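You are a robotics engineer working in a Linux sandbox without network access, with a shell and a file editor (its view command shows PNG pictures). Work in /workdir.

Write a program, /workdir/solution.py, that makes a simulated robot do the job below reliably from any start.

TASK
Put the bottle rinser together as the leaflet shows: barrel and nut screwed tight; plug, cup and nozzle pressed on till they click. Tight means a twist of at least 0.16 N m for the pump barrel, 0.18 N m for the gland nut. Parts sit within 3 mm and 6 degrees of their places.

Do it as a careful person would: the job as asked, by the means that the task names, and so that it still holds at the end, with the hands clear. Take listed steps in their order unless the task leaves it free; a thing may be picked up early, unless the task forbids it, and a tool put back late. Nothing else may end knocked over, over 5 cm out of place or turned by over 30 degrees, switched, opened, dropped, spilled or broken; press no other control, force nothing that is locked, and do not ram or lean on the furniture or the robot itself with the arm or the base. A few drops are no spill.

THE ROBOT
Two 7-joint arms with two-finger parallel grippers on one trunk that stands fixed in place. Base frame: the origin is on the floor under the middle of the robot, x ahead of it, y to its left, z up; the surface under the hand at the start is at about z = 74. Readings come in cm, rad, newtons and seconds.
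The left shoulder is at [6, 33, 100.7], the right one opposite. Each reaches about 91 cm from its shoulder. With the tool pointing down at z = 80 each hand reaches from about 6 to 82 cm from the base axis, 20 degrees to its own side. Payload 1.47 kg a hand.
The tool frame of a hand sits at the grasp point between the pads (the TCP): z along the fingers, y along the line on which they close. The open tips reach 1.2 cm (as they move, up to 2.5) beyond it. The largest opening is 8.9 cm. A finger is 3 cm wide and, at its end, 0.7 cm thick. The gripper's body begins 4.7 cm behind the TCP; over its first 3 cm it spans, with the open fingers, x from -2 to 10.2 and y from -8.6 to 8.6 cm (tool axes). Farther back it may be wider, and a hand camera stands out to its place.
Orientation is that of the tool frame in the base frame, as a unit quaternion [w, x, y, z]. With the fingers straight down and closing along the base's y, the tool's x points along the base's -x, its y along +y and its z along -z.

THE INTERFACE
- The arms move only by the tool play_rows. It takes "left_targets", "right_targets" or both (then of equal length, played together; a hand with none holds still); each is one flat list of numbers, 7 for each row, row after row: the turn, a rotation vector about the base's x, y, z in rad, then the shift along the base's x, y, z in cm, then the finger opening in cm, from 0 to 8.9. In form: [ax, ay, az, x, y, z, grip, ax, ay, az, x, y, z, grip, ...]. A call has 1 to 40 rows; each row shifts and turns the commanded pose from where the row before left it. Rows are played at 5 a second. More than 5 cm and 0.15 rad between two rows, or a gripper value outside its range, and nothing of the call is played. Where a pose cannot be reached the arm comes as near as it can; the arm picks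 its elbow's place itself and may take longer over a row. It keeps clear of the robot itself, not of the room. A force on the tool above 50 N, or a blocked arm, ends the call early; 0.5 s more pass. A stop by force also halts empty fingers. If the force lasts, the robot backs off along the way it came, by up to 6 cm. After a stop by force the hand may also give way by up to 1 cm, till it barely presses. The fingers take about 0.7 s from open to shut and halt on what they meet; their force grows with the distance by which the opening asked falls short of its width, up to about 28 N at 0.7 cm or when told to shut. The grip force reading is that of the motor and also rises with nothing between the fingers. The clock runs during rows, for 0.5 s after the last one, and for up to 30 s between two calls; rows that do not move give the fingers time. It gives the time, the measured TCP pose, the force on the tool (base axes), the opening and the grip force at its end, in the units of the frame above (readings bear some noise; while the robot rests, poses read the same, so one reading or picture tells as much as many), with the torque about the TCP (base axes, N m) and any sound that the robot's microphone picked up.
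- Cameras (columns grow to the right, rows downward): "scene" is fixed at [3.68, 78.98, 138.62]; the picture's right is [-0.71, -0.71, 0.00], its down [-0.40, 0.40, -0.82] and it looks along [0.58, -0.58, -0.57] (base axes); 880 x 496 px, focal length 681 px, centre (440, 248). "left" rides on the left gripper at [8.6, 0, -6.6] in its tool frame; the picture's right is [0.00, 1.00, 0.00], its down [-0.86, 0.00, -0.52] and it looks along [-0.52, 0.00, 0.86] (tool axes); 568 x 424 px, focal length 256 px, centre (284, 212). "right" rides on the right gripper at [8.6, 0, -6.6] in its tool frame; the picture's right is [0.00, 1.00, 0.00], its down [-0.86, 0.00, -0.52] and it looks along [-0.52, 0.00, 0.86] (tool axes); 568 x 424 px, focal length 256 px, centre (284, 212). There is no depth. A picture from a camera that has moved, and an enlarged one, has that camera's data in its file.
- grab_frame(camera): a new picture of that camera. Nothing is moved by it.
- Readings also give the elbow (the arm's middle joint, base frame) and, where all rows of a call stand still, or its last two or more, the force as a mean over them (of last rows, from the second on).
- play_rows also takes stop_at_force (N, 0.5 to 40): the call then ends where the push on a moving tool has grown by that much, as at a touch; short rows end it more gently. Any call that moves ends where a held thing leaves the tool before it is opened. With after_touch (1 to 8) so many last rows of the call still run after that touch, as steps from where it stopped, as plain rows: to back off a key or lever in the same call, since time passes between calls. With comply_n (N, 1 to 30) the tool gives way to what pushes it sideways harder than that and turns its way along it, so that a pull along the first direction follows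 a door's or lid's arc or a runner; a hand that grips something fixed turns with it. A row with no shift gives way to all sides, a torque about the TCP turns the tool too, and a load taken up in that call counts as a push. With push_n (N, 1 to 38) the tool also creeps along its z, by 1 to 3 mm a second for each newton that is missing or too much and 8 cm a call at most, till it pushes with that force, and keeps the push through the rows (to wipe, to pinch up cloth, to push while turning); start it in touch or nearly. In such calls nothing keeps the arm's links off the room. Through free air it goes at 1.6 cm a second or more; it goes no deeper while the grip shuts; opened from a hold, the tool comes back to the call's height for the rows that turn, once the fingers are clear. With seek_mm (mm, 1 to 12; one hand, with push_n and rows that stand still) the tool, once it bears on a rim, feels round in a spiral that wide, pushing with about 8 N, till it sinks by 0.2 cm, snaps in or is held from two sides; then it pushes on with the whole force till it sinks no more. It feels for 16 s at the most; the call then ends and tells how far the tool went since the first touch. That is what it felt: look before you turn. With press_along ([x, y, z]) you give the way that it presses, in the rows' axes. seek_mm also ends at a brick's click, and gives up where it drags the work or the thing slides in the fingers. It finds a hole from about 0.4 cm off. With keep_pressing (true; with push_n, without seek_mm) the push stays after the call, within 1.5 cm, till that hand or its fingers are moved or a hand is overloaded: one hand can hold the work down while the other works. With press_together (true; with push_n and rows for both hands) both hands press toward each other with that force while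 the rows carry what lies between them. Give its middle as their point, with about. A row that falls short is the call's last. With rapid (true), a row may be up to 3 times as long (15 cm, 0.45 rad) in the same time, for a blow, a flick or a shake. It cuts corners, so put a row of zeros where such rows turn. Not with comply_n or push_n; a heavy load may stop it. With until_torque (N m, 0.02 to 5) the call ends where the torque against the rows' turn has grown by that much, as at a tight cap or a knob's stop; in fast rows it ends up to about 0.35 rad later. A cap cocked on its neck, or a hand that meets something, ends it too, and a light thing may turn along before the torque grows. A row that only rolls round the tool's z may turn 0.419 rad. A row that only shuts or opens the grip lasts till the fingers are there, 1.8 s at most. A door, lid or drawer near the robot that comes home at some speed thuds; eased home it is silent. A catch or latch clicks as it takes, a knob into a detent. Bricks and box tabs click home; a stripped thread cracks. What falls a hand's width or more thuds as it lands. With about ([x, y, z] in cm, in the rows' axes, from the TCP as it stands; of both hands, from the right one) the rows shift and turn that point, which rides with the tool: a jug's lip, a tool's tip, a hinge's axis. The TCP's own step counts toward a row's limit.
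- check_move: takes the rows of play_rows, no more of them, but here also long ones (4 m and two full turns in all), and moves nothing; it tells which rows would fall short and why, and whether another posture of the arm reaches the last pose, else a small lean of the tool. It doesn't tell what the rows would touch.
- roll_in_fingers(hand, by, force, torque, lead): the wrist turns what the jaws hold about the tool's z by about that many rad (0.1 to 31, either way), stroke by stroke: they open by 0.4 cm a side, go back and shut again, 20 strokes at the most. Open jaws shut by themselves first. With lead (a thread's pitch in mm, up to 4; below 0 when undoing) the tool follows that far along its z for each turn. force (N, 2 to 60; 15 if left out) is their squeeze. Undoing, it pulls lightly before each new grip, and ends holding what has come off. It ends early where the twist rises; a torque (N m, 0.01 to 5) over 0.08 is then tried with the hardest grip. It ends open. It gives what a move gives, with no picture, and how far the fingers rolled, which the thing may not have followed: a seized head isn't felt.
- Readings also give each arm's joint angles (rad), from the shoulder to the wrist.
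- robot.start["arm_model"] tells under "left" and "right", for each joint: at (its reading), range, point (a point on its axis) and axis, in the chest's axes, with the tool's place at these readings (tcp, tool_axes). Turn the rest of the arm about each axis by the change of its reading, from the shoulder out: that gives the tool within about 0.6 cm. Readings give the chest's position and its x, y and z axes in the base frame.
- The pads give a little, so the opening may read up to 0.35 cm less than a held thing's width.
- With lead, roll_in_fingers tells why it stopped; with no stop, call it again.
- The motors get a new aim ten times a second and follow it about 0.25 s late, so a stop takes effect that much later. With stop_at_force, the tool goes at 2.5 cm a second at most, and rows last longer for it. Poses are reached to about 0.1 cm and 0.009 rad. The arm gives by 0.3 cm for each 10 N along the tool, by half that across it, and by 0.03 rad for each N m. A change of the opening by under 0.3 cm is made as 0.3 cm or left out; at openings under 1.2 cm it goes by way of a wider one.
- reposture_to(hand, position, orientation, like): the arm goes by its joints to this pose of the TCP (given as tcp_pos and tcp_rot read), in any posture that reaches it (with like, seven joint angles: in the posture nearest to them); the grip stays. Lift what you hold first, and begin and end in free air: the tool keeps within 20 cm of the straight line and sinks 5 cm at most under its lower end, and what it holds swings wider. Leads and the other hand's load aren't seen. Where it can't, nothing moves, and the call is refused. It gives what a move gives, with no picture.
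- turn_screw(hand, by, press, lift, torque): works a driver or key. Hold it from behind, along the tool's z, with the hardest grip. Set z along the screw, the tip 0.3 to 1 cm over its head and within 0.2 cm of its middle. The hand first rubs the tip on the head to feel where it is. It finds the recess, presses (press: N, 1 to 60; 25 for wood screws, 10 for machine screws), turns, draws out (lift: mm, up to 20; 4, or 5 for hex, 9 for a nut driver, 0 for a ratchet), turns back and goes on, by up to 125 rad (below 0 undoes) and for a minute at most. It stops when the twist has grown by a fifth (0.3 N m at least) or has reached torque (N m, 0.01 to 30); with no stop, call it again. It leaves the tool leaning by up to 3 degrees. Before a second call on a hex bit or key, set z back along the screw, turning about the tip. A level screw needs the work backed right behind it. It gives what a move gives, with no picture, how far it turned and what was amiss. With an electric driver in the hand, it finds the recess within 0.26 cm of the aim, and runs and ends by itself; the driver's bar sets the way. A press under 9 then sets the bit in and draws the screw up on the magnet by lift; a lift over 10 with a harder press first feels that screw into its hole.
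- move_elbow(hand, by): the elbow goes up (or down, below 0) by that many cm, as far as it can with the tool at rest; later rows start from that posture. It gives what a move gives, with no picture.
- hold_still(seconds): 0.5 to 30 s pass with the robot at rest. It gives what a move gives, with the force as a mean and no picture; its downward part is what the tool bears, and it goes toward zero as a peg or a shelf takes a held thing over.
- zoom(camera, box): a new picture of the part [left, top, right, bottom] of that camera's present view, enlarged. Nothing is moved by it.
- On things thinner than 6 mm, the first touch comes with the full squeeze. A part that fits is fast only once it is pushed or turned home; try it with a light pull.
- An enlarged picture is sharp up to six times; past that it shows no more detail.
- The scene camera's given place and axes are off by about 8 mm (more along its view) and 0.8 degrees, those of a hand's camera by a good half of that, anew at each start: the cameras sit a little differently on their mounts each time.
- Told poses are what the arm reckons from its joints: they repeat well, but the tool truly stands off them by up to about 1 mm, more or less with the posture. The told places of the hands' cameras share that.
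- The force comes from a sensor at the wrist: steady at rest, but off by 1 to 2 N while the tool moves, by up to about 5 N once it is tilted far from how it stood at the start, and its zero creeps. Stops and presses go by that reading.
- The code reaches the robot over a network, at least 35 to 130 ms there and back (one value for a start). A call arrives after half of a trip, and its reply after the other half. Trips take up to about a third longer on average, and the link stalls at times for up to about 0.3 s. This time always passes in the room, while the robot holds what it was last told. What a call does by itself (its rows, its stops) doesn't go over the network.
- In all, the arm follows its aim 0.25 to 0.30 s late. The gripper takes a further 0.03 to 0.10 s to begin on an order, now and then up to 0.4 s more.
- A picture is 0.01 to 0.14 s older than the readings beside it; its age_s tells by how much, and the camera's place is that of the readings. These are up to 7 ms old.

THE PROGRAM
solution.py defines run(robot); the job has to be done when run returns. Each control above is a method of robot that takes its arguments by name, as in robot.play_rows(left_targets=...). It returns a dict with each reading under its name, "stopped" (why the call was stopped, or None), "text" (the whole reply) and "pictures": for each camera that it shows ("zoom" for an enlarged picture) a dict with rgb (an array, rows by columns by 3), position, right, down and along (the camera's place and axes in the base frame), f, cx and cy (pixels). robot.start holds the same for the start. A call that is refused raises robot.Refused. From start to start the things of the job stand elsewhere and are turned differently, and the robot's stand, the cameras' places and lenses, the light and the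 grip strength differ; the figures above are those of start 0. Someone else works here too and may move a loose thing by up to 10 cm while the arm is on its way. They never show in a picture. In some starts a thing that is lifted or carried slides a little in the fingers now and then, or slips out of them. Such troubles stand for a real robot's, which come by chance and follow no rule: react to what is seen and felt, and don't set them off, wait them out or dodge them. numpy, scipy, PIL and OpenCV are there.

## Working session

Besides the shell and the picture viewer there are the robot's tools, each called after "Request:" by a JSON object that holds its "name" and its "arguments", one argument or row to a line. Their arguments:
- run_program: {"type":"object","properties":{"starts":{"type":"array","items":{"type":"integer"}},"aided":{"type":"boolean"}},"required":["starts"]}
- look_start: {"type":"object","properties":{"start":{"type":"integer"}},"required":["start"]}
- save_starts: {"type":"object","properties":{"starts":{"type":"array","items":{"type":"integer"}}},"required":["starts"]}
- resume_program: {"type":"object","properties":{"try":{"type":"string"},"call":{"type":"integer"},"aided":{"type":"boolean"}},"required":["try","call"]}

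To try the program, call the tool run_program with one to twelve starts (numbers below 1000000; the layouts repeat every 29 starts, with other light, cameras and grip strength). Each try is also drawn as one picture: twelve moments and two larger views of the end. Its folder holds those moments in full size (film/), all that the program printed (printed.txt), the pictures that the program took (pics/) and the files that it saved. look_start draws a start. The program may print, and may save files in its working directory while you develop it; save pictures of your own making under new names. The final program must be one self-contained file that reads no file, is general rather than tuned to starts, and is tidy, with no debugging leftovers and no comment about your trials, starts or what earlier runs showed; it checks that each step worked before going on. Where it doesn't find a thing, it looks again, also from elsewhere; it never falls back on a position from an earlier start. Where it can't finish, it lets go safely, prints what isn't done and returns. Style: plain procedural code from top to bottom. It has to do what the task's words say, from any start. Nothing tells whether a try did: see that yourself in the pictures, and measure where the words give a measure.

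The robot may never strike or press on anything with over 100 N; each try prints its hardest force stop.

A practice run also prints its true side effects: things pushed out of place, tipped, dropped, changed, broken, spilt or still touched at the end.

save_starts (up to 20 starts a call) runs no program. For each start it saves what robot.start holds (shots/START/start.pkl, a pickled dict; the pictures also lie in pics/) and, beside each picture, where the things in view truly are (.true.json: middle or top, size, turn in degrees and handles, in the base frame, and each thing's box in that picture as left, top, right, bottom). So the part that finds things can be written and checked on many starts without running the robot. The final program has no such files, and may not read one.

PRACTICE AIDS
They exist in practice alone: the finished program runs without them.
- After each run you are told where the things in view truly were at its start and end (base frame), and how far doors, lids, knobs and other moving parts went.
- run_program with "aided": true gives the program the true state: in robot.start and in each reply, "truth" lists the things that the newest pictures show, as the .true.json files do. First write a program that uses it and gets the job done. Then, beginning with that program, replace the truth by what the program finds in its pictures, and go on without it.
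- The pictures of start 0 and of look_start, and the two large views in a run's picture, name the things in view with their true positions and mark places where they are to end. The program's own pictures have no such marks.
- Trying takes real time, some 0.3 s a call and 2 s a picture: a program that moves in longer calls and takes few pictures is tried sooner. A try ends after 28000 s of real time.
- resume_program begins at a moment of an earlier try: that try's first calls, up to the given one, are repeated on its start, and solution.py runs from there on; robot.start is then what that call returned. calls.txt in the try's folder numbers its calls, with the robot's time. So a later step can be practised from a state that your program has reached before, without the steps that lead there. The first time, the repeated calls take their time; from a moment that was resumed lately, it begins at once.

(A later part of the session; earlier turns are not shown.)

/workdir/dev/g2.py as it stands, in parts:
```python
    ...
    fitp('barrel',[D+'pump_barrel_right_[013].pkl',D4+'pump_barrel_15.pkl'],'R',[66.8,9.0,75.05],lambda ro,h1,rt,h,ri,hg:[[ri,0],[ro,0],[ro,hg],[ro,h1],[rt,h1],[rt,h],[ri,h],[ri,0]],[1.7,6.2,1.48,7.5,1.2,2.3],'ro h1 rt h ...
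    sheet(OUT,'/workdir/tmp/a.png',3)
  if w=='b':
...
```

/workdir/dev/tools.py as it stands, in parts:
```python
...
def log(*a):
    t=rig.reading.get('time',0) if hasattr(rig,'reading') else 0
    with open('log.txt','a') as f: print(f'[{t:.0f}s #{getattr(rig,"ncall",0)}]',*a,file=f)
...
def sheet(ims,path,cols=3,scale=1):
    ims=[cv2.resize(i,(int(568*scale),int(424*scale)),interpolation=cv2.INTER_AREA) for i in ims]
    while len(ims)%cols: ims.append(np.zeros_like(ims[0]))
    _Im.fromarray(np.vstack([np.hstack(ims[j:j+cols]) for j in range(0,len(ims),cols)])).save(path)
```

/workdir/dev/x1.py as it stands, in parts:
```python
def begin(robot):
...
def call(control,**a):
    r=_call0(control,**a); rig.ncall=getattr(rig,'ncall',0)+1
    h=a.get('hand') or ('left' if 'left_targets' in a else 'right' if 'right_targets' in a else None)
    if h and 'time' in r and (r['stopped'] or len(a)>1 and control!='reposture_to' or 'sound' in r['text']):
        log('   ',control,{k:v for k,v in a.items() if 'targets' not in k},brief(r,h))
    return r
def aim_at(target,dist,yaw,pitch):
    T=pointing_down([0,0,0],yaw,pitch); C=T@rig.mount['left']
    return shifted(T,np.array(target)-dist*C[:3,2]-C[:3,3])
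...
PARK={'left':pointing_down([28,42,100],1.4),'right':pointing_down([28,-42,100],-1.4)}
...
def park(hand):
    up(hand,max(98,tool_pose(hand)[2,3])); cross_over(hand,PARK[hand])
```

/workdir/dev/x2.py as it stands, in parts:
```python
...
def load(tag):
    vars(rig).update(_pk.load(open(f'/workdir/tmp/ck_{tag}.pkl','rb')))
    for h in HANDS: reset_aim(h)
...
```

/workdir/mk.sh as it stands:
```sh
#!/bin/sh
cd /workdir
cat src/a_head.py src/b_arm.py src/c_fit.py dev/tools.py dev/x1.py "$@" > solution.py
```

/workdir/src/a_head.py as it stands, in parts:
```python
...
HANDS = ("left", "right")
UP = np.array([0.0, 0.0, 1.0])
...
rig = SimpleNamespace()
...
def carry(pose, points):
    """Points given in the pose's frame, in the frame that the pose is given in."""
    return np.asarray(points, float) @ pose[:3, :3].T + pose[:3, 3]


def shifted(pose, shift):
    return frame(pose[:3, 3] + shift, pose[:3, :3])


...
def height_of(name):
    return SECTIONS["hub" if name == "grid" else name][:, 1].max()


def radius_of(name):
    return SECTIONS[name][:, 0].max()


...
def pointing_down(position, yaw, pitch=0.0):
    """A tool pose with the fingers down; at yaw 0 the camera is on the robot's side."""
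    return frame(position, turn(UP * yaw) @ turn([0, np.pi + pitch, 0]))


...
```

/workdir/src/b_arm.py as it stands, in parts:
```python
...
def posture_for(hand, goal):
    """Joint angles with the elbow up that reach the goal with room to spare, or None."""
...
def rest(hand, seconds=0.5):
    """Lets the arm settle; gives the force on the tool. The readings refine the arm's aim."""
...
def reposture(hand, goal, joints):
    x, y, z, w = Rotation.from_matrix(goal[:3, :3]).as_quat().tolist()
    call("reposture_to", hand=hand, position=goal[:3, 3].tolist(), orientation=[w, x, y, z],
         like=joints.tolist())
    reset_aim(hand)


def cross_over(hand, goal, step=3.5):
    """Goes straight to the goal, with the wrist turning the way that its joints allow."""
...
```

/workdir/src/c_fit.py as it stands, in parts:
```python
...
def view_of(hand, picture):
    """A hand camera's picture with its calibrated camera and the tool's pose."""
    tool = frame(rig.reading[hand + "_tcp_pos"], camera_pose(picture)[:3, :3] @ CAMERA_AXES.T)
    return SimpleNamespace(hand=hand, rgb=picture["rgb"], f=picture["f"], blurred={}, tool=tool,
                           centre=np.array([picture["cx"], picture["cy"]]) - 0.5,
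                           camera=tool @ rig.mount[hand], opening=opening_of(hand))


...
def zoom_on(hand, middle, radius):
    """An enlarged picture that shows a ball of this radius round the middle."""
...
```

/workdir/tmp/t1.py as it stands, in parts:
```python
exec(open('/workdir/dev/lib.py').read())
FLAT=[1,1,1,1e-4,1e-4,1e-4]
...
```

```bash
cd /workdir && cat dev/tools.py dev/x1.py dev/x2.py dev/e20.py dev/lib.py dev/mont.py
```

```text
# ======================== development helpers
import pickle as _pk, time as _tm, os as _os, re as _re
from PIL import Image as _Im
np.set_printoptions(precision=3,suppress=True,linewidth=200)
_LOG=[]
def log(*a):
    t=rig.reading.get('time',0) if hasattr(rig,'reading') else 0
    with open('log.txt','a') as f: print(f'[{t:.0f}s #{getattr(rig,"ncall",0)}]',*a,file=f)
def overlay(view,items,name=None):
    im=view.rgb.copy()
    for it in items:
        P,_=edges_in(view,*it)
        for u in project(view,P): cv2.circle(im,(int(u[0]*16),int(u[1]*16)),10,(0,255,255),-1,cv2.LINE_AA,4)
    if name: _Im.fromarray(im).save(name+'.jpg',quality=90)
    return im
def keep(view,name):
    d=dict(vars(view)); d['blurred']={}; _pk.dump(d,open(name+'.pkl','wb'))
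def loadview(f): return SimpleNamespace(**_pk.load(open(f,'rb')))
def brief(r,h):
    ex=[l for l in r['text'].split('\n') if not l.startswith(('chest','left_','right_','time','left joints','right joints'))]
    return f"{h} p{np.array(r[h+'_tcp_pos'])} F{r.get(h+'_mean force',r[h+'_contact_force'])} M{r[h+'_torque']} gap {r[h+'_finger_gap']} {r[h+'_finger_force']} "+' | '.join(ex)
def sheet(ims,path,cols=3,scale=1):
    ims=[cv2.resize(i,(int(568*scale),int(424*scale)),interpolation=cv2.INTER_AREA) for i in ims]
    while len(ims)%cols: ims.append(np.zeros_like(ims[0]))
    _Im.fromarray(np.vstack([np.hstack(ims[j:j+cols]) for j in range(0,len(ims),cols)])).save(path)

def begin(robot):
    start = robot.start if 'left' in robot.start.get('pictures',{}) else _pk.load(open('/workdir/shots/0/start.pkl','rb'))
    rig.robot, rig.reading = robot, dict(start)
    rig.chest = frame(start["chest position"], np.array(start["chest axes"]).T)
    rig.arms = {h: {k: np.array(v, float) for k, v in start["arm_model"][h].items()} for h in HANDS}
    rig.grip = dict.fromkeys(HANDS, OPEN)
    rig.told_mount, rig.mount, rig.focal, rig.picture_size = {}, {}, {}, {}
    for hand in HANDS:
        picture = start["pictures"][hand]
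        axes = CAMERA_AXES
        tool = frame(start[hand + "_tcp_pos"], camera_pose(picture)[:3, :3] @ axes.T)
        rig.told_mount[hand] = rig.mount[hand] = inverse(tool) @ camera_pose(picture)
        rig.focal[hand], rig.picture_size[hand] = picture["f"], np.array(picture["rgb"].shape[1::-1])
    rig.reading.update(robot.start)
    if hasattr(robot,'hold_still'): call('hold_still',seconds=0.5)
    rig.aim={}; rig.aim_weight={}
    for h in HANDS: reset_aim(h)
_call0=call
def call(control,**a):
    r=_call0(control,**a); rig.ncall=getattr(rig,'ncall',0)+1
    h=a.get('hand') or ('left' if 'left_targets' in a else 'right' if 'right_targets' in a else None)
    if h and 'time' in r and (r['stopped'] or len(a)>1 and control!='reposture_to' or 'sound' in r['text']):
        log('   ',control,{k:v for k,v in a.items() if 'targets' not in k},brief(r,h))
    return r
def aim_at(target,dist,yaw,pitch):
    T=pointing_down([0,0,0],yaw,pitch); C=T@rig.mount['left']
    return shifted(T,np.array(target)-dist*C[:3,2]-C[:3,3])
def calibrate(hand,bowl):
    side=1 if hand=='left' else -1
    away=bowl[:3,3]-shoulder_of(hand); base=np.arctan2(away[1],away[0]); views=[]
    for yaw,pitch,dist in ((0.5,0,24),(1.5,-0.25,30),(1.5,0.3,24),(2.5,0,32),(3.5,0,24),(4.5,0,26)):
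        g=aim_at(bowl[:3,3]+3*UP,dist,base+side*yaw,pitch)
        if posture_for(hand,g) is None: log('skip',yaw); continue
        cross_over(hand,g); rest(hand,0.8); views.append(zoom_on(hand,bowl[:3,3]+4*UP,10))
    total=np.zeros(9); m0=rig.mount[hand]; b0=bowl; slack=np.array([.5]*3+[.01]*3+[1,1,1.])
    for reach in np.repeat([0.8,0.4,0.2,0.1,0.05],2):
        S=[];Ms=[];W=[]
        for v in views:
            P,D=edges_in(v,'bowl',bowl); ways,miss,st=match_edges(v,P,D,reach)
            S.append(np.c_[-motion_slopes(P,ways,v.camera),ways]);Ms.append(miss);W.append(st)
        total+=robust_step(np.concatenate(S),np.concatenate(Ms),np.concatenate(W),reach,slack,total)
        rig.mount[hand]=m0@nudge(total[:6]); bowl=shifted(b0,total[6:])
        for v in views: v.camera=v.tool@rig.mount[hand]
    log('calib',hand,total[:6],bowl[:3,3],[round(agreement('bowl',bowl,v),2) for v in views])
    for k,v in enumerate(views):
        keep(v,f'cal_{hand}_{k}'); log('    alone',fit('bowl',bowl,[v],[0.1,0.05],[1,1,1,1e-4,1e-4,1e-4])[:3,3]-bowl[:3,3])
    overlay(views[0],[('bowl',bowl)],'cal_'+hand)
    return bowl
PARK={'left':pointing_down([28,42,100],1.4),'right':pointing_down([28,-42,100],-1.4)}
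def up(hand,z):
    T=tool_pose(hand); move(hand,shifted(T,UP*(z-T[2,3])))
def park(hand):
    up(hand,max(98,tool_pose(hand)[2,3])); cross_over(hand,PARK[hand])
TRUE={'strainer':[51.6,49.2,75],'seal':[49.5,39.2,75],'ball':[50.3,-6.5,75],'spring':[50.8,1.6,75],'plunger':[72.9,-3.1,75],'bush':[50.4,6.7,75],'grid':[66.2,48.6,75],'plug':[49.4,-12.5,75],'barrel':[66.8,9.0,75],'cup':[75.4,-15.1,75],'nut':[65.2,-18.5,74],'nozzle':[59.9,-20.1,74]}
FLAT=[1,1,1,1e-4,1e-4,1e-4]
def save(tag):
    d={k:v for k,v in vars(rig).items() if k not in('robot','reading','ncall')}
    _pk.dump(d,open(f'/workdir/tmp/ck_{tag}.pkl','wb')); log('CHECKPOINT',tag,'call',rig.ncall)
def load(tag):
    vars(rig).update(_pk.load(open(f'/workdir/tmp/ck_{tag}.pkl','rb')))
    for h in HANDS: reset_aim(h)
SHOTS=[]
def shot(v,items,label=''):
    im=overlay(v,items); cv2.putText(im,label,(5,20),0,0.6,(255,255,0),2); SHOTS.append(im); sheet(list(SHOTS),'sheet.jpg',3,0.75)
def P(T): return f'{T[:3,3]} tilt {np.degrees(T[:2,2])}'
def radial(hand,p):
    a=np.array(p)-shoulder_of(hand); return np.arctan2(a[1],a[0])
def pick(hand,name,hold,width,yaw,pitch=0.0,squeeze=None,pose=None):
    """hold: height of the finger tips above the part's foot"""
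    pose=frame(TRUE[name]) if pose is None else pose
    def grasp(pose):
        g=pointing_down(pose[:3,3]+hold*UP,yaw,pitch); return g@frame([0,0,-tip_reach(width)])
    g=grasp(pose); up(hand,max(97,tool_pose(hand)[2,3]))
    rig.grip[hand]=min(width+3,OPEN); hov=shifted(g,UP*(height_of(name)-hold+3))
    cross_over(hand,shifted(hov,UP*max(0,94-hov[2,3]))); move(hand,hov); rest(hand)
    v=zoom_on(hand,middle_of(name,pose),max(radius_of(name),height_of(name)/2)*1.3+0.5)
    if name!='spring': pose=fit(name,pose,[v],[.3,.15,.07,.04],[1,1,.05,1e-4,1e-4,1e-4])
    log('see',name,P(pose),agreement(name,pose,v)); g=grasp(pose)
    set_grip(hand,min(width+1.2,OPEN)); move(hand,g,1.5,stop_at_force=8); rest(hand)
    held=inverse(tool_pose(hand))@pose
    set_grip(hand,0 if squeeze is None else width-squeeze); log('gap',opening_of(hand),rig.reading[hand+'_finger_force'],'held',held[:3,3]); held[1,3]=0
    if name=='seal': held=np.diag([1,opening_of(hand)/3.6,1,1])@held
    move(hand,shifted(g,3*UP),1); rest(hand)
    return inhand(hand,name,held)
def inhand(hand,name,held,show=False):
    v=zoom_on(hand,middle_of(name,tool_pose(hand)@held),max(radius_of(name),height_of(name)/2)*1.3+0.5); keep(v,'in_'+name)
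    if name=='spring': shot(v,[],name); return held
    p=fit(name,v.tool@held,[v],[.2,.1,.05,.03],[.3,.1,.1,.01,.05,1e-4],basis=v.tool); h2=inverse(v.tool)@p
    log('inhand',name,h2[:3,3],np.degrees(h2[:2,2]),'was',held[:3,3],round(agreement(name,p,v),2))
    if show: shot(v,[(name,p)],'in '+name)
    return h2
def tool_for(held,target,yaw):
    """tool pose that puts the held part's axis upright at target, camera yaw about as given"""
    T=pointing_down([0,0,0],yaw); ax=unit((T@held)[:3,2]); T=frame(axes=tipped(ax).T)@T
    return shifted(T,np.array(target)-(T@held)[:3,3])
def see_bowl(hand,others=(),show=None):
    v=zoom_on(hand,rig.bowl[:3,3]+4*UP,10); b=fit('bowl',rig.bowl,[v],[.4,.2,.1,.05],FLAT,others=others)
    log('bowl',b[:3,3],'moved',b[:3,3]-rig.bowl[:3,3],round(agreement('bowl',b,v,others),2))
    if show: shot(v,[('bowl',b,others)],show)
    rig.bowl=b; return b
def hover(hand,name,held,off,z,yaw,high=92):
    g=tool_for(held,rig.bowl[:3,3]+off+z*UP,yaw)
    up(hand,max(high,g[2,3]+3)); cross_over(hand,shifted(g,UP*(max(high,g[2,3]+3)-g[2,3]))); move(hand,g,2); rest(hand)
    held=inhand(hand,name,held,True); see_bowl(hand,[(name,tool_pose(hand)@held)])
    return held
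def lower(hand,name,held,off,z,yaw,force=3,step=0.25):
    g=tool_for(held,rig.bowl[:3,3]+off+z*UP,yaw)
    move(hand,shifted(g,UP*(rig.aim[hand][2,3]-g[2,3]))); f0=rest(hand)
    r=move(hand,g,step,stop_at_force=force); f=rest(hand)
    log('lowered',name,'to',(tool_pose(hand)@held)[:3,3]-rig.bowl[:3,3]-off,'F',f-f0,r['stopped'])
def check(hand,name,off,z,others=()):
    p=frame(rig.bowl[:3,3]+off+z*UP); v=zoom_on(hand,middle_of(name,p),max(radius_of(name),height_of(name)/2)*1.3+1); keep(v,'ck_'+name)
    q=fit(name,p,[v],[.3,.15,.07,.04],[.3,.3,.5,.05,.05,1e-4],others=others)
    log('check',name,q[:3,3]-rig.bowl[:3,3]-off,np.degrees(q[:2,2]),round(agreement(name,q,v,others),2)); shot(v,[(name,q,others)],'done '+name); return q
def rel(hand,opening,rise=6):
    set_grip(hand,opening); move(hand,shifted(rig.aim[hand],rise*UP),1.5); rest(hand)
Z=np.zeros(3)
def align(hand,goal,point,within=0.03,gain=0.4):
    aim=goal; offs=[]
    for k in range(10):
        play(hand,rows_through(hand,[shifted(aim,0.4*UP),aim][k==0:],1.0)); before=rig.aim[hand]; rest(hand)
        off=(carry(tool_pose(hand),point)-carry(goal,point))*[1,1,0]; offs.append(round(float(np.linalg.norm(off)),3))
        if np.linalg.norm(off)<within+0.002*k: break
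        aim=shifted(rig.aim[hand],before[:3,3]-rig.aim[hand][:3,3]-gain*off)
    log('aligned',offs); return k
def seal_pose(h):
    oth=[('strainer',frame(rig.bowl[:3,3]+0.8*UP)),('bowl',rig.bowl)]
    v=zoom_on(h,rig.bowl[:3,3]+2.5*UP,3.2); c=[]
    c.append(frame(rig.bowl[:3,3]+1.35*UP))
    for a in np.arange(16)*np.pi/8:
        ax=np.cos(0.63)*UP-np.sin(0.63)*heading(a); c.append(frame(rig.bowl[:3,3]+2.69*UP-0.11*heading(a),tipped(ax)))
    c=[fit('seal',p,[v],[.2,.1,.05],[.3,.3,.3,.2,.2,1e-4],others=oth) for p in c]
    s=[agreement('seal',p,v,oth) for p in c]; p=c[int(np.argmax(s))]
    log('seal',np.round(s,2),p[:3,3]-rig.bowl[:3,3],p[:3,2]); shot(v,[('seal',p,oth)],'seal'); return p
def sweep(h,p):
    high=-unit(p[:3,2]*[1,1,0]); az=np.arctan2(high[1],high[0]); log('high side',az)
    yaw=az if posture_for(h,pointing_down([37,3,80],az)) is not None else az+np.pi
    g=pointing_down(rig.bowl[:3,3]+UP*(3.33+tip_reach(0))-2.0*high,yaw)
    rig.grip[h]=0; cross_over(h,shifted(g,3*UP)); move(h,g,0.5,stop_at_force=3)
    move(h,shifted(g,high*1.8),0.3,stop_at_force=3); rel(h,1,5); set_grip(h,6); see_bowl(h); return seal_pose(h)
def stack():
    b=rig.bowl
    return [(n,shifted(b,z*UP)) for n,z in rig.fitted]
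def see_bowl(hand,others=(),show=None):
    others=list(others)+stack()
    v=zoom_on(hand,rig.bowl[:3,3]+4*UP,10); b=fit('bowl',rig.bowl,[v],[.4,.2,.1,.05],FLAT,others=others)
    log('bowl',b[:3,3],'moved',b[:3,3]-rig.bowl[:3,3],round(agreement('bowl',b,v,others),2))
    if show: shot(v,[('bowl',b,others)],show)
    rig.bowl=b; return b
def snap(h,z,r=3,label=''):
    shot(zoom_on(h,rig.bowl[:3,3]+z*UP,r),[],label)
def side(z,h='right',yaw=-1.2,r=6,label='side',dist=24):
    g=aim_at(rig.bowl[:3,3]+z*UP,dist,yaw+np.pi,0.0); 
    g=aim_at(rig.bowl[:3,3]+z*UP,dist,yaw,-0.0)
    cross_over(h,g); rest(h); v=zoom_on(h,rig.bowl[:3,3]+z*UP,r); keep(v,'side'); shot(v,[],label); return v
def lean_grip(z,yaw,pitch,gx,gz):
    T=pointing_down(rig.bowl[:3,3]+z*UP,yaw,-pitch); return T@frame([-gx,0,-gz])
def orbit(h,angle,step=0.14,lead=0.0):
    n=int(np.ceil(abs(angle)/step)); c=frame(rig.bowl[:3,3])
    return rows_through(h,[c@frame(UP*lead*a/2/np.pi,turn(UP*a))@inverse(c)@rig.aim[h] for a in angle*np.arange(1,n+1)/n],3)
def twist(h):
    F=rest(h); M=np.array(rig.reading[h+'_torque']); r=(tool_pose(h)[:3,3]-rig.bowl[:3,3])/100
    return np.r_[F,M[2]+np.cross(r,F)[2]]
def press_dir(h,lean=0.2): return (-UP-lean*heading(radial(h,rig.bowl[:3,3]))).tolist()
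def wide_view(hand):
    size=rig.picture_size[hand]; half=size/2; tiles=[]
    for corner in ((0,0),(1,0),(0,1),(1,1)):
        r=call('zoom',camera=hand,box=np.r_[half*corner,half*corner+half].tolist()); tiles.append(view_of(hand,r['pictures']['zoom']))
        for t in r.get('truth',[]) if isinstance(r.get('truth'),list) else []: TR[t['name']]=t
    v=tiles[0]; v.rgb=np.vstack([np.hstack([t.rgb for t in tiles[k:k+2]]) for k in (0,2)]); return v
TR={}
def run(robot):
    begin(robot); out=[]
    for h in HANDS: reposture(h,PARK[h],posture_for(h,PARK[h]))
    for h,ys in (('left',(44,22,0)),('right',(-2,-24))):
        for y in ys:
            cross_over(h,pointing_down([57,y,100],np.pi/2*(1 if h=='left' else -1))); rest(h); v=wide_view(h); out.append(dict(vars(v)))
        park(h)
    st={k:v for k,v in robot.start.items() if k!='pictures'}
    _pk.dump(dict(views=out,mount=rig.mount,start=st,truth=TR,sample=str(call('grab_frame',camera='left').get('truth'))[:1500]),open('survey.pkl','wb'))
import sys,glob,json,pickle
for f in ('src/a_head.py','src/b_arm.py','src/c_fit.py','dev/tools.py'): exec(compile(open('/workdir/'+f).read(),f,'exec'))
import sys, numpy as np
from PIL import Image, ImageDraw
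out,cols,scale=sys.argv[1],int(sys.argv[2]),float(sys.argv[3])
ims=[]
for f in sys.argv[4:]:
    im=Image.open(f).convert('RGB'); im=im.resize((int(568*scale),int(568*scale*im.height/im.width)),Image.LANCZOS)
    ImageDraw.Draw(im).text((3,3),f.split('/')[-1],fill=(255,255,0)); ims.append(im)
W=max(i.width for i in ims);H=max(i.height for i in ims)
M=Image.new('RGB',(W*cols,H*((len(ims)+cols-1)//cols)))
for k,i in enumerate(ims): M.paste(i,(k%cols*W,k//cols*H))
M.save(out)
```

View /workdir/start0/pics/000_scene.png

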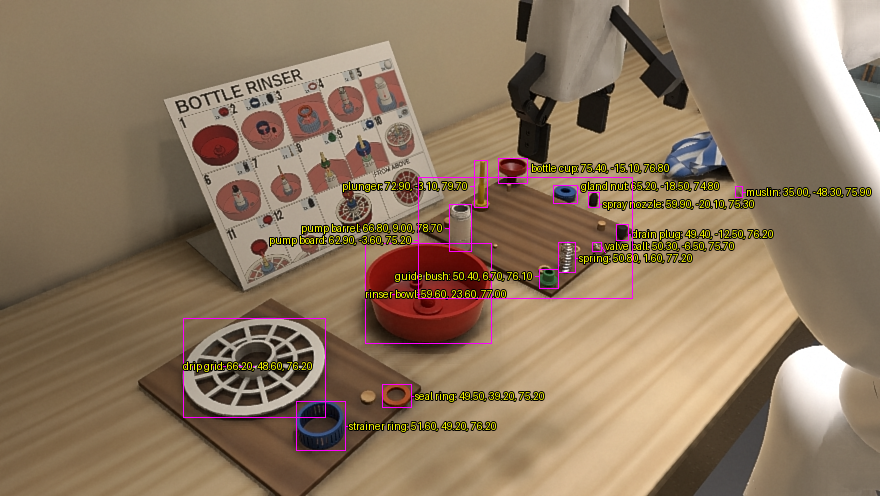

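```bash
cd /workdir && ls runs/028_start3 shots shots/3 shots/3/* tmp | head -120; python3 -c "
import pickle
d=pickle.load(open('runs/028_start3/survey.pkl','rb'))
print(d.keys()); print(d['sample']); 
for k,v in d['truth'].items(): print(k,v)
"
```

```text
shots/3/start.pkl

runs/028_start3:
calls.txt
film
film.png
pics
printed.txt
solution.py
survey.pkl

shots:
0
1
10
11
12
13
14
15
16
17
18
19
2
3
4
5
6
7
8
9

shots/3:
pics
start.pkl

shots/3/pics:
000_left.json
000_left.png
000_left.true.json
000_right.json
000_right.png
000_right.true.json
000_scene.json
000_scene.png
000_scene.true.json

tmp:
a.png
b.png
c.png
cal0.pkl
ck_a.pkl
ck_b.pkl
ck_c.pkl
ck_d.pkl
ck_e.pkl
ck_f.pkl
ck_g.pkl
ck_h.pkl
ck_i.pkl
ck_j.pkl
ck_k.pkl
ck_l.pkl
ck_m.pkl
ck_s.pkl
corrL.npy
corrR.npy
m.png
m0.png
m1.png
m2.png
m3.png
sheet.jpg
t1.py
dict_keys(['views', 'mount', 'start', 'truth', 'sample'])
[{'name': 'rinser bowl', 'centre': [64.7, 12.3, 77.0], 'size': [17.9, 17.9, 6.0], 'yaw': 89.0, 'tilt': 0, 'foot_top_z': [74.0, 80.0]}, {'name': 'strainer ring', 'centre': [48.8, 38.3, 76.0], 'size': [5.4, 5.4, 2.4], 'yaw': -164.0, 'tilt': 20, 'foot_top_z': [73.8, 78.3]}, {'name': 'seal ring', 'centre': [55.9, 48.2, 74.9], 'size': [3.6, 3.6, 0.5], 'yaw': 104.0, 'tilt': 24, 'foot_top_z': [73.8, 76.1]}, {'name': 'valve ball', 'centre': [64.8, -17.1, 75.7], 'size': [1.4, 1.4, 1.4], 'yaw': -144.0, 'tilt': 0, 'foot_top_z': [75.0, 76.4]}, {'name': 'spring', 'centre': [50.9, -30.2, 76.2], 'size': [2.2, 2.1, 4.5], 'yaw': 72.0, 'tilt': 0, 'foot_top_z': [74.0, 78.5]}, {'name': 'plunger', 'centre': [73.5, -14.0, 79.7], 'size': [2.2, 2.2, 9.5], 'yaw': 90.0, 'tilt': 0, 'foot_top_z': [75.0, 84.5]}, {'name': 'guide bush', 'centre': [64.1, -3.4, 76.1], 'size': [2.9, 2.9, 2.2], 'yaw': 110.0, 'tilt': 0, 'foot_top_z':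 [75.0, 77.2]}, {'name': 'drip grid', 'centre': [68.5, 36.5, 76.2], 'size': [18.0, 18.0, 2.4], 'yaw': 90.0, 'tilt': 0, 'foot_top_z': [75.0, 77.4]}, {'name': 'drain plug', 'centre': [56.3, -4.6, 76.2], 'size': [1.8, 1.8, 2.4], 'yaw': -129.0, 'tilt': 0, 'foot_top_z': [75.0, 77.4]}, {'name': 'pump barrel', 'centre': [81.0, 2.8, 75.7], 'size': [3.4, 3.4, 7.5], 'yaw': -2.0, 'tilt': 91, 'foot_top_z': [73.5, 77.8]}, {'name': 'gland nut', 'centre': [58.3, -27.4, 75.5], 'size': [4.2, 4.2, 1.6], 'yaw': 18.0, 'tilt': 21, 'foot_top_z': [73.8, 77.2]}, {'name': 'bottle cup', 'centre': [80.7, -22.
rinser bowl {'name': 'rinser bowl', 'centre': [64.7, 12.3, 77.0], 'size': [17.9, 17.9, 6.0], 'yaw': 89.0, 'tilt': 0, 'foot_top_z': [74.0, 80.0]}
strainer ring {'name': 'strainer ring', 'centre': [48.8, 38.3, 76.0], 'size': [5.4, 5.4, 2.4], 'yaw': -164.0, 'tilt': 20, 'foot_top_z': [73.8, 78.3]}
seal ring {'name': 'seal ring', 'centre': [55.9, 48.2, 74.9], 'size': [3.6, 3.6, 0.5], 'yaw': 104.0, 'tilt': 24, 'foot_top_z': [73.8, 76.1]}
valve ball {'name': 'valve ball', 'centre': [64.8, -17.1, 75.7], 'size': [1.4, 1.4, 1.4], 'yaw': -144.0, 'tilt': 0, 'foot_top_z': [75.0, 76.4]}
spring {'name': 'spring', 'centre': [50.9, -30.2, 76.2], 'size': [2.2, 2.1, 4.5], 'yaw': 72.0, 'tilt': 0, 'foot_top_z': [74.0, 78.5]}
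plunger {'name': 'plunger', 'centre': [73.5, -14.0, 79.7], 'size': [2.2, 2.2, 9.5], 'yaw': 90.0, 'tilt': 0, 'foot_top_z': [75.0, 84.5]}
guide bush {'name': 'guide bush', 'centre': [64.1, -3.4, 76.1], 'size': [2.9, 2.9, 2.2], 'yaw': 110.0, 'tilt': 0, 'foot_top_z': [75.0, 77.2]}
drip grid {'name': 'drip grid', 'centre': [68.5, 36.5, 76.2], 'size': [18.0, 18.0, 2.4], 'yaw': 90.0, 'tilt': 0, 'foot_top_z': [75.0, 77.4]}
drain plug {'name': 'drain plug', 'centre': [56.3, -4.6, 76.2], 'size': [1.8, 1.8, 2.4], 'yaw': -129.0, 'tilt': 0, 'foot_top_z': [75.0, 77.4]}
pump barrel {'name': 'pump barrel', 'centre': [81.0, 2.8, 75.7], 'size': [3.4, 3.4, 7.5], 'yaw': -2.0, 'tilt': 91, 'foot_top_z': [73.5, 77.8]}
gland nut {'name': 'gland nut', 'centre': [58.3, -27.4, 75.5], 'size': [4.2, 4.2, 1.6], 'yaw': 18.0, 'tilt': 21, 'foot_top_z': [73.8, 77.2]}
bottle cup {'name': 'bottle cup', 'centre': [80.7, -22.3, 75.8], 'size': [5.4, 5.1, 3.6], 'yaw': 143.0, 'tilt': 55, 'foot_top_z': [72.0, 79.6]}
spray nozzle {'name': 'spray nozzle', 'centre': [53.5, -10.7, 76.3], 'size': [1.7, 1.7, 2.6], 'yaw': 50.0, 'tilt': 0, 'foot_top_z': [75.0, 77.6]}
grid board {'name': 'grid board', 'centre': [64.0, 36.5, 74.8], 'size': [22.0, 29.0, 1.7], 'yaw': -90.0, 'tilt': 0, 'foot_top_z': [74.0, 75.7]}
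muslin {'name': 'muslin', 'centre': [35.0, -58.3, 75.9], 'corners': [[25.5, -62.3, 74.1], [36.0, -66.2, 74.1], [43.2, -53.3, 74.9], [38.0, -50.0, 74.1]], 'top_z': 80.2, 'own_corners': [[25.5, -62.3, 74.1], [29.8, -55.0, 74.1], [40.3, -55.9, 74.1], [34.4, -65.4, 74.2]], 'lies_open': 0.23}
blue glass cloth {'name': 'blue glass cloth', 'centre': [52.5, -60.7, 76.0], 'corners': [[40.2, -67.2, 74.9], [44.7, -70.0, 74.3], [60.2, -58.9, 74.1], [56.9, -49.0, 75.8]], 'top_z': 80.2, 'own_corners': [[52.3, -61.0, 74.1], [56.9, -49.0, 75.8], [57.7, -53.5, 77.1], [42.7, -66.3, 74.1]], 'lies_open': 0.22}
pump board {'name': 'pump board', 'centre': [63.5, -14.0, 75.2], 'size': [25.0, 28.0, 2.4], 'yaw': -90.0, 'tilt': 0, 'foot_top_z': [74.0, 76.4]}
bottle rinser leaflet {'name': 'bottle rinser leaflet', 'centre': [91.7, 13.3, 87.3], 'size': [42.0, 19.3, 26.5], 'yaw': -87.0, 'tilt': 0, 'foot_top_z': [74.0, 100.5]}
```

```bash
cd /workdir && cat > dev/e21.py <<'EOF'
NAMES={'rinser bowl':'bowl','strainer ring':'strainer','seal ring':'seal','valve ball':'ball','spring':'spring','plunger':'plunger','guide bush':'bush','drip grid':'grid','drain plug':'plug','pump barrel':'barrel','gland nut':'nut','bottle cup':'cup','spray nozzle':'nozzle'}
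def wide_view(hand):
    size=rig.picture_size[hand]; half=size/2; tiles=[]
    for corner in ((0,0),(1,0),(0,1),(1,1)):
        r=call('zoom',camera=hand,box=np.r_[half*corner,half*corner+half].tolist()); tiles.append(view_of(hand,r['pictures']['zoom']))
        for t in r.get('truth',[]) if isinstance(r.get('truth'),list) else []: TR[t['name']]=t
    v=tiles[0]; v.rgb=np.vstack([np.hstack([t.rgb for t in tiles[k:k+2]]) for k in (0,2)]); return v
TR={}
def look_options(p):
    out=[]
    for h in HANDS:
        for yaw in np.arange(16)*np.pi/8:
            for pitch in (0,0.25):
                g=aim_at(p,25,yaw,pitch)
                g=shifted(g,UP*max(0,89-g[2,3]))
                pts=carry(g,[[x,y,z] for x in(-5,11) for y in(-9,9) for z in(-5,-25)]+[[0,5,2],[0,-5,2]])
                if (pts[:,0]-(78+0.45*(pts[:,2]-74))).max()>0: continue
                if (h=='left' and p[1]<-15) or (h=='right' and p[1]>15): continue
                j=posture_for(h,g)
                if j is not None: out.append((h,yaw,pitch,g,j))
    return out
def run(robot):
    begin(robot); out=[]; close={}
    for h in HANDS: reposture(h,PARK[h],posture_for(h,PARK[h]))
    for h,ys in (('left',(44,22,0)),('right',(-2,-24))):
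        for y in ys:
            cross_over(h,pointing_down([57,y,100],np.pi/2*(1 if h=='left' else -1))); rest(h); v=wide_view(h); out.append(dict(vars(v)))
        park(h)
    st={k:v for k,v in robot.start.items() if k!='pictures'}
    parts={NAMES[k]:np.array(t['centre']) for k,t in TR.items() if k in NAMES}
    for h in HANDS:
        todo=[n for n,p in parts.items() if (p[1]>2)==(h=='left')]
        plan=[]
        for n in todo:
            o=[x for x in look_options(parts[n]) if x[0]==h]
            if not o: log('no look',n); continue
            pairs=[(abs(np.cos(a[1]-b[1]))+a[2]+b[2]+0.05*(abs(a[4][6])+abs(b[4][6])),i,k) for i,a in enumerate(o) for k,b in enumerate(o) if a[4][6]<b[4][6]]
            _,i,k=min(pairs); plan+=[(0,n,o[i]),(1,n,o[k])]
        for _,n,o in sorted(plan,key=lambda x:x[0]):
            cross_over(h,o[3],4.8); rest(h)
            v=zoom_on(h,parts[n],np.hypot(radius_of(n),height_of(n)/2)*1.1+1.5); close.setdefault(n,[]).append(dict(vars(v)))
        park(h)
    _pk.dump(dict(views=out,mount=rig.mount,start=st,truth=TR,close=close,pictures=robot.start['pictures']),open('survey.pkl','wb'))
EOF
./mk.sh dev/e21.py
```

```text
(no output)
```

Request:
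{"name": "run_program", "arguments": {
  "starts": [3,6,7,8],
  "aided": true
}}

```text
start 3: the program ran to its end; ended at 134 s after 107 calls; force stops 0; side effects: none; picture: runs/029_start3/film.png
truly, at the start (base frame, cm): rinser bowl middle [64.7, 12.3, 77.0], turned 89.0 degrees; strainer ring middle [48.8, 38.3, 76.0], turned -164.0 degrees; seal ring middle [55.9, 48.2, 74.9], turned 104.0 degrees; valve ball middle [64.8, -17.1, 75.7], turned -144.0 degrees; spring middle [50.9, -30.2, 76.2], turned 72.0 degrees; plunger middle [73.5, -14.0, 79.7], turned 90.0 degrees; guide bush middle [64.1, -3.4, 76.1], turned 110.0 degrees; drip grid middle [68.5, 36.5, 76.2], turned 90.0 degrees; drain plug middle [56.3, -4.6, 76.2], turned -129.0 degrees; pump barrel middle [81.0, 2.8, 75.7], turned -2.0 degrees; gland nut middle [58.3, -27.4, 75.5], turned 18.0 degrees; bottle cup middle [80.7, -22.3, 75.8], turned 143.0 degrees; spray nozzle middle [53.5, -10.7, 76.3], turned 50.0 degrees; grid board middle [64.0, 36.5, 74.8], turned -90.0 degrees
truly, at the end (base frame, cm): rinser bowl middle [64.7, 12.3, 77.0], turned 89.0 degrees; strainer ring middle [48.8, 38.3, 76.0], turned -164.0 degrees; seal ring middle [55.9, 48.2, 74.9], turned 104.0 degrees; valve ball middle [64.8, -17.1, 75.7], turned -144.0 degrees; spring middle [50.9, -30.2, 76.2], turned 72.0 degrees; plunger middle [73.5, -14.0, 79.7], turned 90.0 degrees; guide bush middle [64.1, -3.4, 76.1], turned 110.0 degrees; drip grid middle [68.5, 36.5, 76.2], turned 90.0 degrees; drain plug middle [56.3, -4.6, 76.2], turned -129.0 degrees; pump barrel middle [81.0, 2.8, 75.7], turned -2.0 degrees; gland nut middle [58.3, -27.4, 75.5], turned 18.0 degrees; bottle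 cup middle [80.7, -22.3, 75.8], turned 143.0 degrees; spray nozzle middle [53.5, -10.7, 76.3], turned 50.0 degrees; muslin middle [35.0, -58.3, 75.9], its own corners [[25.5, -62.3, 74.1], [29.8, -55.0, 74.1], [40.3, -55.9, 74.1], [34.4, -65.4, 74.2]], 23% lying open; blue glass cloth middle [52.5, -60.7, 76.0], its own corners [[52.3, -61.0, 74.1], [56.9, -49.0, 75.8], [57.7, -53.5, 77.1], [42.7, -66.3, 74.1]], 22% lying open; grid board middle [64.0, 36.5, 74.8], turned -90.0 degrees

start 6: the program crashed; ended at 75 s after 63 calls; force stops 0; side effects: none; picture: runs/029_start6/film.png
truly, at the start (base frame, cm): rinser bowl middle [71.9, 7.5, 77.0], turned -87.0 degrees; strainer ring middle [54.4, 40.9, 76.2], turned -6.0 degrees; seal ring middle [67.4, 20.8, 74.9], turned -99.0 degrees; valve ball middle [63.1, -30.7, 75.7], turned -95.0 degrees; spring middle [58.7, -14.8, 77.2], turned 66.0 degrees; plunger middle [78.7, -19.6, 79.7], turned 87.0 degrees; guide bush middle [69.2, -14.8, 76.1], turned 91.0 degrees; drip grid middle [71.4, 36.6, 76.2], turned 158.0 degrees; drain plug middle [63.2, -26.9, 76.2], turned -150.0 degrees; pump barrel middle [65.6, -2.6, 75.7], turned -180.0 degrees; gland nut middle [54.7, -8.9, 75.6], turned -129.0 degrees; bottle cup middle [76.3, -29.2, 76.8], turned -138.0 degrees; spray nozzle middle [59.8, -23.1, 76.3], turned 100.0 degrees; pump board middle [68.7, -19.1, 75.2], turned -93.0 degrees; grid board middle [67.4, 33.0, 74.8], turned -100.0 degrees
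truly, at the end (base frame, cm): rinser bowl middle [71.9, 7.5, 77.0], turned -87.0 degrees; strainer ring middle [54.4, 40.9, 76.2], turned -6.0 degrees; seal ring middle [67.4, 20.8, 74.9], turned -99.0 degrees; valve ball middle [63.1, -30.7, 75.7], turned -95.0 degrees; spring middle [58.7, -14.8, 77.2], turned 66.0 degrees; plunger middle [78.7, -19.6, 79.7], turned 87.0 degrees; guide bush middle [69.2, -14.8, 76.1], turned 91.0 degrees; drip grid middle [71.4, 36.6, 76.2], turned 158.0 degrees; drain plug middle [63.2, -26.9, 76.2], turned -150.0 degrees; pump barrel middle [65.6, -2.6, 75.7], turned -180.0 degrees; gland nut middle [54.7, -8.9, 75.6], turned -129.0 degrees; bottle cup middle [76.3, -29.2, 76.8], turned -138.0 degrees; spray nozzle middle [59.8, -23.1, 76.3], turned 100.0 degrees; muslin middle [40.0, -63.3, 75.9], its own corners [[30.5, -67.3, 74.1], [34.8, -60.0, 74.1], [45.3, -60.8, 74.1], [39.4, -70.4, 74.2]], 23% lying open; blue glass cloth middle [57.6, -65.7, 76.0], its own corners [[57.3, -66.0, 74.1], [62.0, -54.0, 75.8], [62.8, -58.5, 77.1], [47.7, -71.3, 74.1]], 22% lying open
Traceback (most recent call last):
  File "solution.py", line 605, in run
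    _,i,k=min(pairs); plan+=[(0,n,o[i]),(1,n,o[k])]
          ~~~^^^^^^^
ValueError: min() iterable argument is empty

start 7: the program ran to its end; ended at 132 s after 107 calls; force stops 0; side effects: none; picture: runs/029_start7/film.png
truly, at the start (base frame, cm): rinser bowl middle [66.4, 16.5, 77.0], turned -4.0 degrees; strainer ring middle [50.1, 39.9, 75.2], turned -14.0 degrees; seal ring middle [62.7, 30.5, 75.0], turned -153.0 degrees; valve ball middle [56.6, -1.4, 75.7], turned 18.0 degrees; spring middle [65.9, -25.0, 76.2], turned 17.0 degrees; plunger middle [78.5, -9.0, 79.7], turned 90.0 degrees; guide bush middle [53.4, -18.8, 75.5], turned 100.0 degrees; drip grid middle [69.6, 45.2, 76.2], turned -89.0 degrees; drain plug middle [61.8, -12.5, 76.2], turned 103.0 degrees; pump barrel middle [75.9, 0.1, 78.7], turned 169.0 degrees; gland nut middle [65.9, 0.1, 75.8], turned 79.0 degrees; bottle cup middle [76.4, -17.5, 76.8], turned -45.0 degrees; spray nozzle middle [63.4, -7.2, 76.3], turned 27.0 degrees; pump board middle [68.5, -9.0, 75.2], turned -90.0 degrees; muslin middle [40.0, -53.3, 75.9], its own corners [[30.5, -57.3, 74.1], [34.8, -50.0, 74.1], [45.3, -50.9, 74.1], [39.4, -60.4, 74.2]], 23% lying open
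truly, at the end (base frame, cm): rinser bowl middle [66.4, 16.5, 77.0], turned -4.0 degrees; strainer ring middle [50.1, 39.9, 75.2], turned -14.0 degrees; seal ring middle [62.7, 30.5, 75.0], turned -153.0 degrees; valve ball middle [56.6, -1.4, 75.7], turned 18.0 degrees; spring middle [65.9, -25.0, 76.2], turned 17.0 degrees; plunger middle [78.5, -9.0, 79.7], turned 90.0 degrees; guide bush middle [53.4, -18.8, 75.5], turned 100.0 degrees; drip grid middle [69.6, 45.2, 76.2], turned -89.0 degrees; drain plug middle [61.8, -12.5, 76.2], turned 103.0 degrees; pump barrel middle [75.9, 0.1, 78.7], turned 169.0 degrees; gland nut middle [65.9, 0.1, 75.8], turned 79.0 degrees; bottle cup middle [76.4, -17.5, 76.8], turned -45.0 degrees; spray nozzle middle [63.4, -7.2, 76.3], turned 27.0 degrees; muslin middle [40.0, -53.3, 75.9], its own corners [[30.5, -57.3, 74.1], [34.8, -50.0, 74.1], [45.3, -50.9, 74.1], [39.4, -60.4, 74.2]], 23% lying open; blue glass cloth middle [57.5, -55.7, 76.0], its own corners [[57.3, -56.0, 74.1], [61.9, -44.0, 75.8], [62.7, -48.5, 77.1], [47.7, -61.3, 74.1]], 22% lying open

start 8: the program ran to its end; ended at 155 s after 119 calls; force stops 0; side effects: none; picture: runs/029_start8/film.png
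truly, at the start (base frame, cm): rinser bowl middle [69.0, 19.4, 77.0], turned 86.0 degrees; strainer ring middle [43.5, 51.3, 75.2], turned 67.0 degrees; seal ring middle [48.7, 43.3, 74.9], turned 100.0 degrees; valve ball middle [50.7, -10.4, 75.7], turned -87.0 degrees; spring middle [47.2, 6.2, 75.0], turned 94.0 degrees; plunger middle [73.5, -4.0, 79.7], turned 90.0 degrees; guide bush middle [53.0, -19.0, 75.1], turned -19.0 degrees; drip grid middle [64.1, 42.6, 76.2], turned 87.0 degrees; drain plug middle [59.3, 6.7, 76.2], turned -4.0 degrees; pump barrel middle [68.9, 4.8, 78.7], turned 11.0 degrees; gland nut middle [57.5, 1.0, 75.8], turned -21.0 degrees; bottle cup middle [66.5, -14.2, 76.8], turned -57.0 degrees; spray nozzle middle [64.9, -4.6, 76.3], turned -6.0 degrees; pump board middle [63.5, -4.0, 75.2], turned -90.0 degrees; muslin middle [35.0, -48.3, 75.9], its own corners [[25.5, -52.3, 74.1], [29.8, -45.0, 74.1], [40.3, -45.8, 74.1], [34.4, -55.4, 74.2]], 23% lying open; blue glass cloth middle [52.6, -50.7, 76.0], its own corners [[52.3, -51.0, 74.1], [57.0, -39.0, 75.8], [57.8, -43.5, 77.1], [42.7, -56.3, 74.1]], 22% lying open
truly, at the end (base frame, cm): rinser bowl middle [69.0, 19.4, 77.0], turned 86.0 degrees; strainer ring middle [43.5, 51.3, 75.2], turned 67.0 degrees; seal ring middle [48.7, 43.3, 74.9], turned 100.0 degrees; valve ball middle [50.7, -10.4, 75.7], turned -87.0 degrees; spring middle [47.2, 6.2, 75.0], turned 94.0 degrees; plunger middle [73.5, -4.0, 79.7], turned 90.0 degrees; guide bush middle [53.0, -19.0, 75.1], turned -19.0 degrees; drip grid middle [64.1, 42.6, 76.2], turned 87.0 degrees; drain plug middle [59.3, 6.7, 76.2], turned -4.0 degrees; pump barrel middle [68.9, 4.8, 78.7], turned 11.0 degrees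; gland nut middle [57.5, 1.0, 75.8], turned -21.0 degrees; bottle cup middle [66.5, -14.2, 76.8], turned -57.0 degrees; spray nozzle middle [64.9, -4.6, 76.3], turned -6.0 degrees; muslin middle [35.0, -48.3, 75.9], its own corners [[25.5, -52.3, 74.1], [29.8, -45.0, 74.1], [40.3, -45.8, 74.1], [34.4, -55.4, 74.2]], 23% lying open; blue glass cloth middle [52.6, -50.7, 76.0], its own corners [[52.3, -51.0, 74.1], [57.0, -39.0, 75.8], [57.8, -43.5, 77.1], [42.7, -56.3, 74.1]], 22% lying open; grid board middle [64.0, 46.5, 74.8], turned -90.0 degrees
```

```bash
cd /workdir; cat runs/029_start*/log.txt | grep -v play_rows | head; cat > tmp/v1.py <<'EOF'
exec(open('/workdir/dev/lib.py').read())
ims=[]
for s in (3,7,8):
    d=pickle.load(open(f'/workdir/runs/029_start{s}/survey.pkl','rb'))
    for n,vs in d['close'].items():
        if n in('bowl','grid','plunger','nozzle','plug') and s!=3: continue
        for v in vs[:2 if s==3 else 1]:
            im=v['rgb'].copy(); cv2.putText(im,f'{s} {n}',(5,40),0,1.3,(255,255,0),3); ims.append(im)
sheet(ims,'/workdir/tmp/a.png',7,0.42)
EOF
python3 tmp/v1.py
```

```text
[38s #37] no look barrel
[72s #63] no look cup
[70s #63] no look plunger
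[70s #63] no look barrel
```

View /workdir/tmp/a.png

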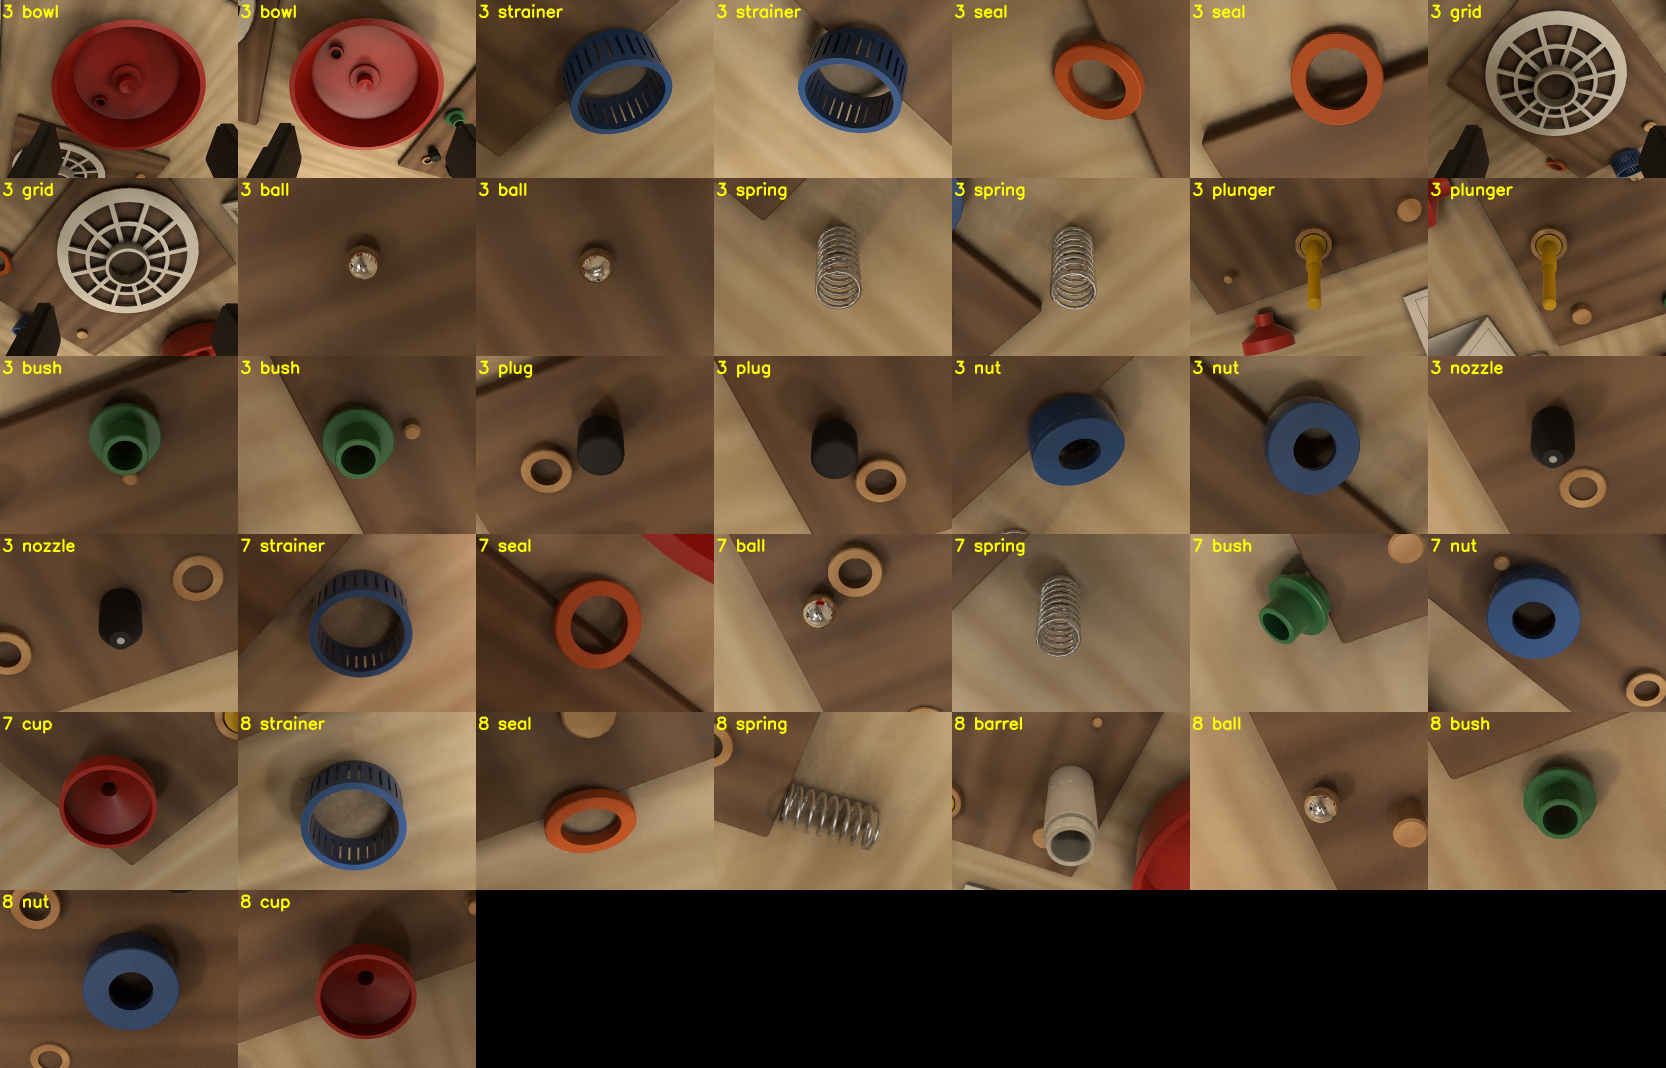

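```bash
cd /workdir && sed -i 's/for pitch in (0,0.25):/for pitch in (0,0.25,-0.25,-0.45):/; s/+a\[2\]+b\[2\]+/+abs(a[2])+abs(b[2])+/; s/if not o: log/if len(o)<2: log/' dev/e21.py && ./mk.sh dev/e21.py; mkdir -p data/sv; for s in 7 8; do cp runs/029_start$s/survey.pkl data/sv/$s.pkl; done
```

```text
(no output)
```

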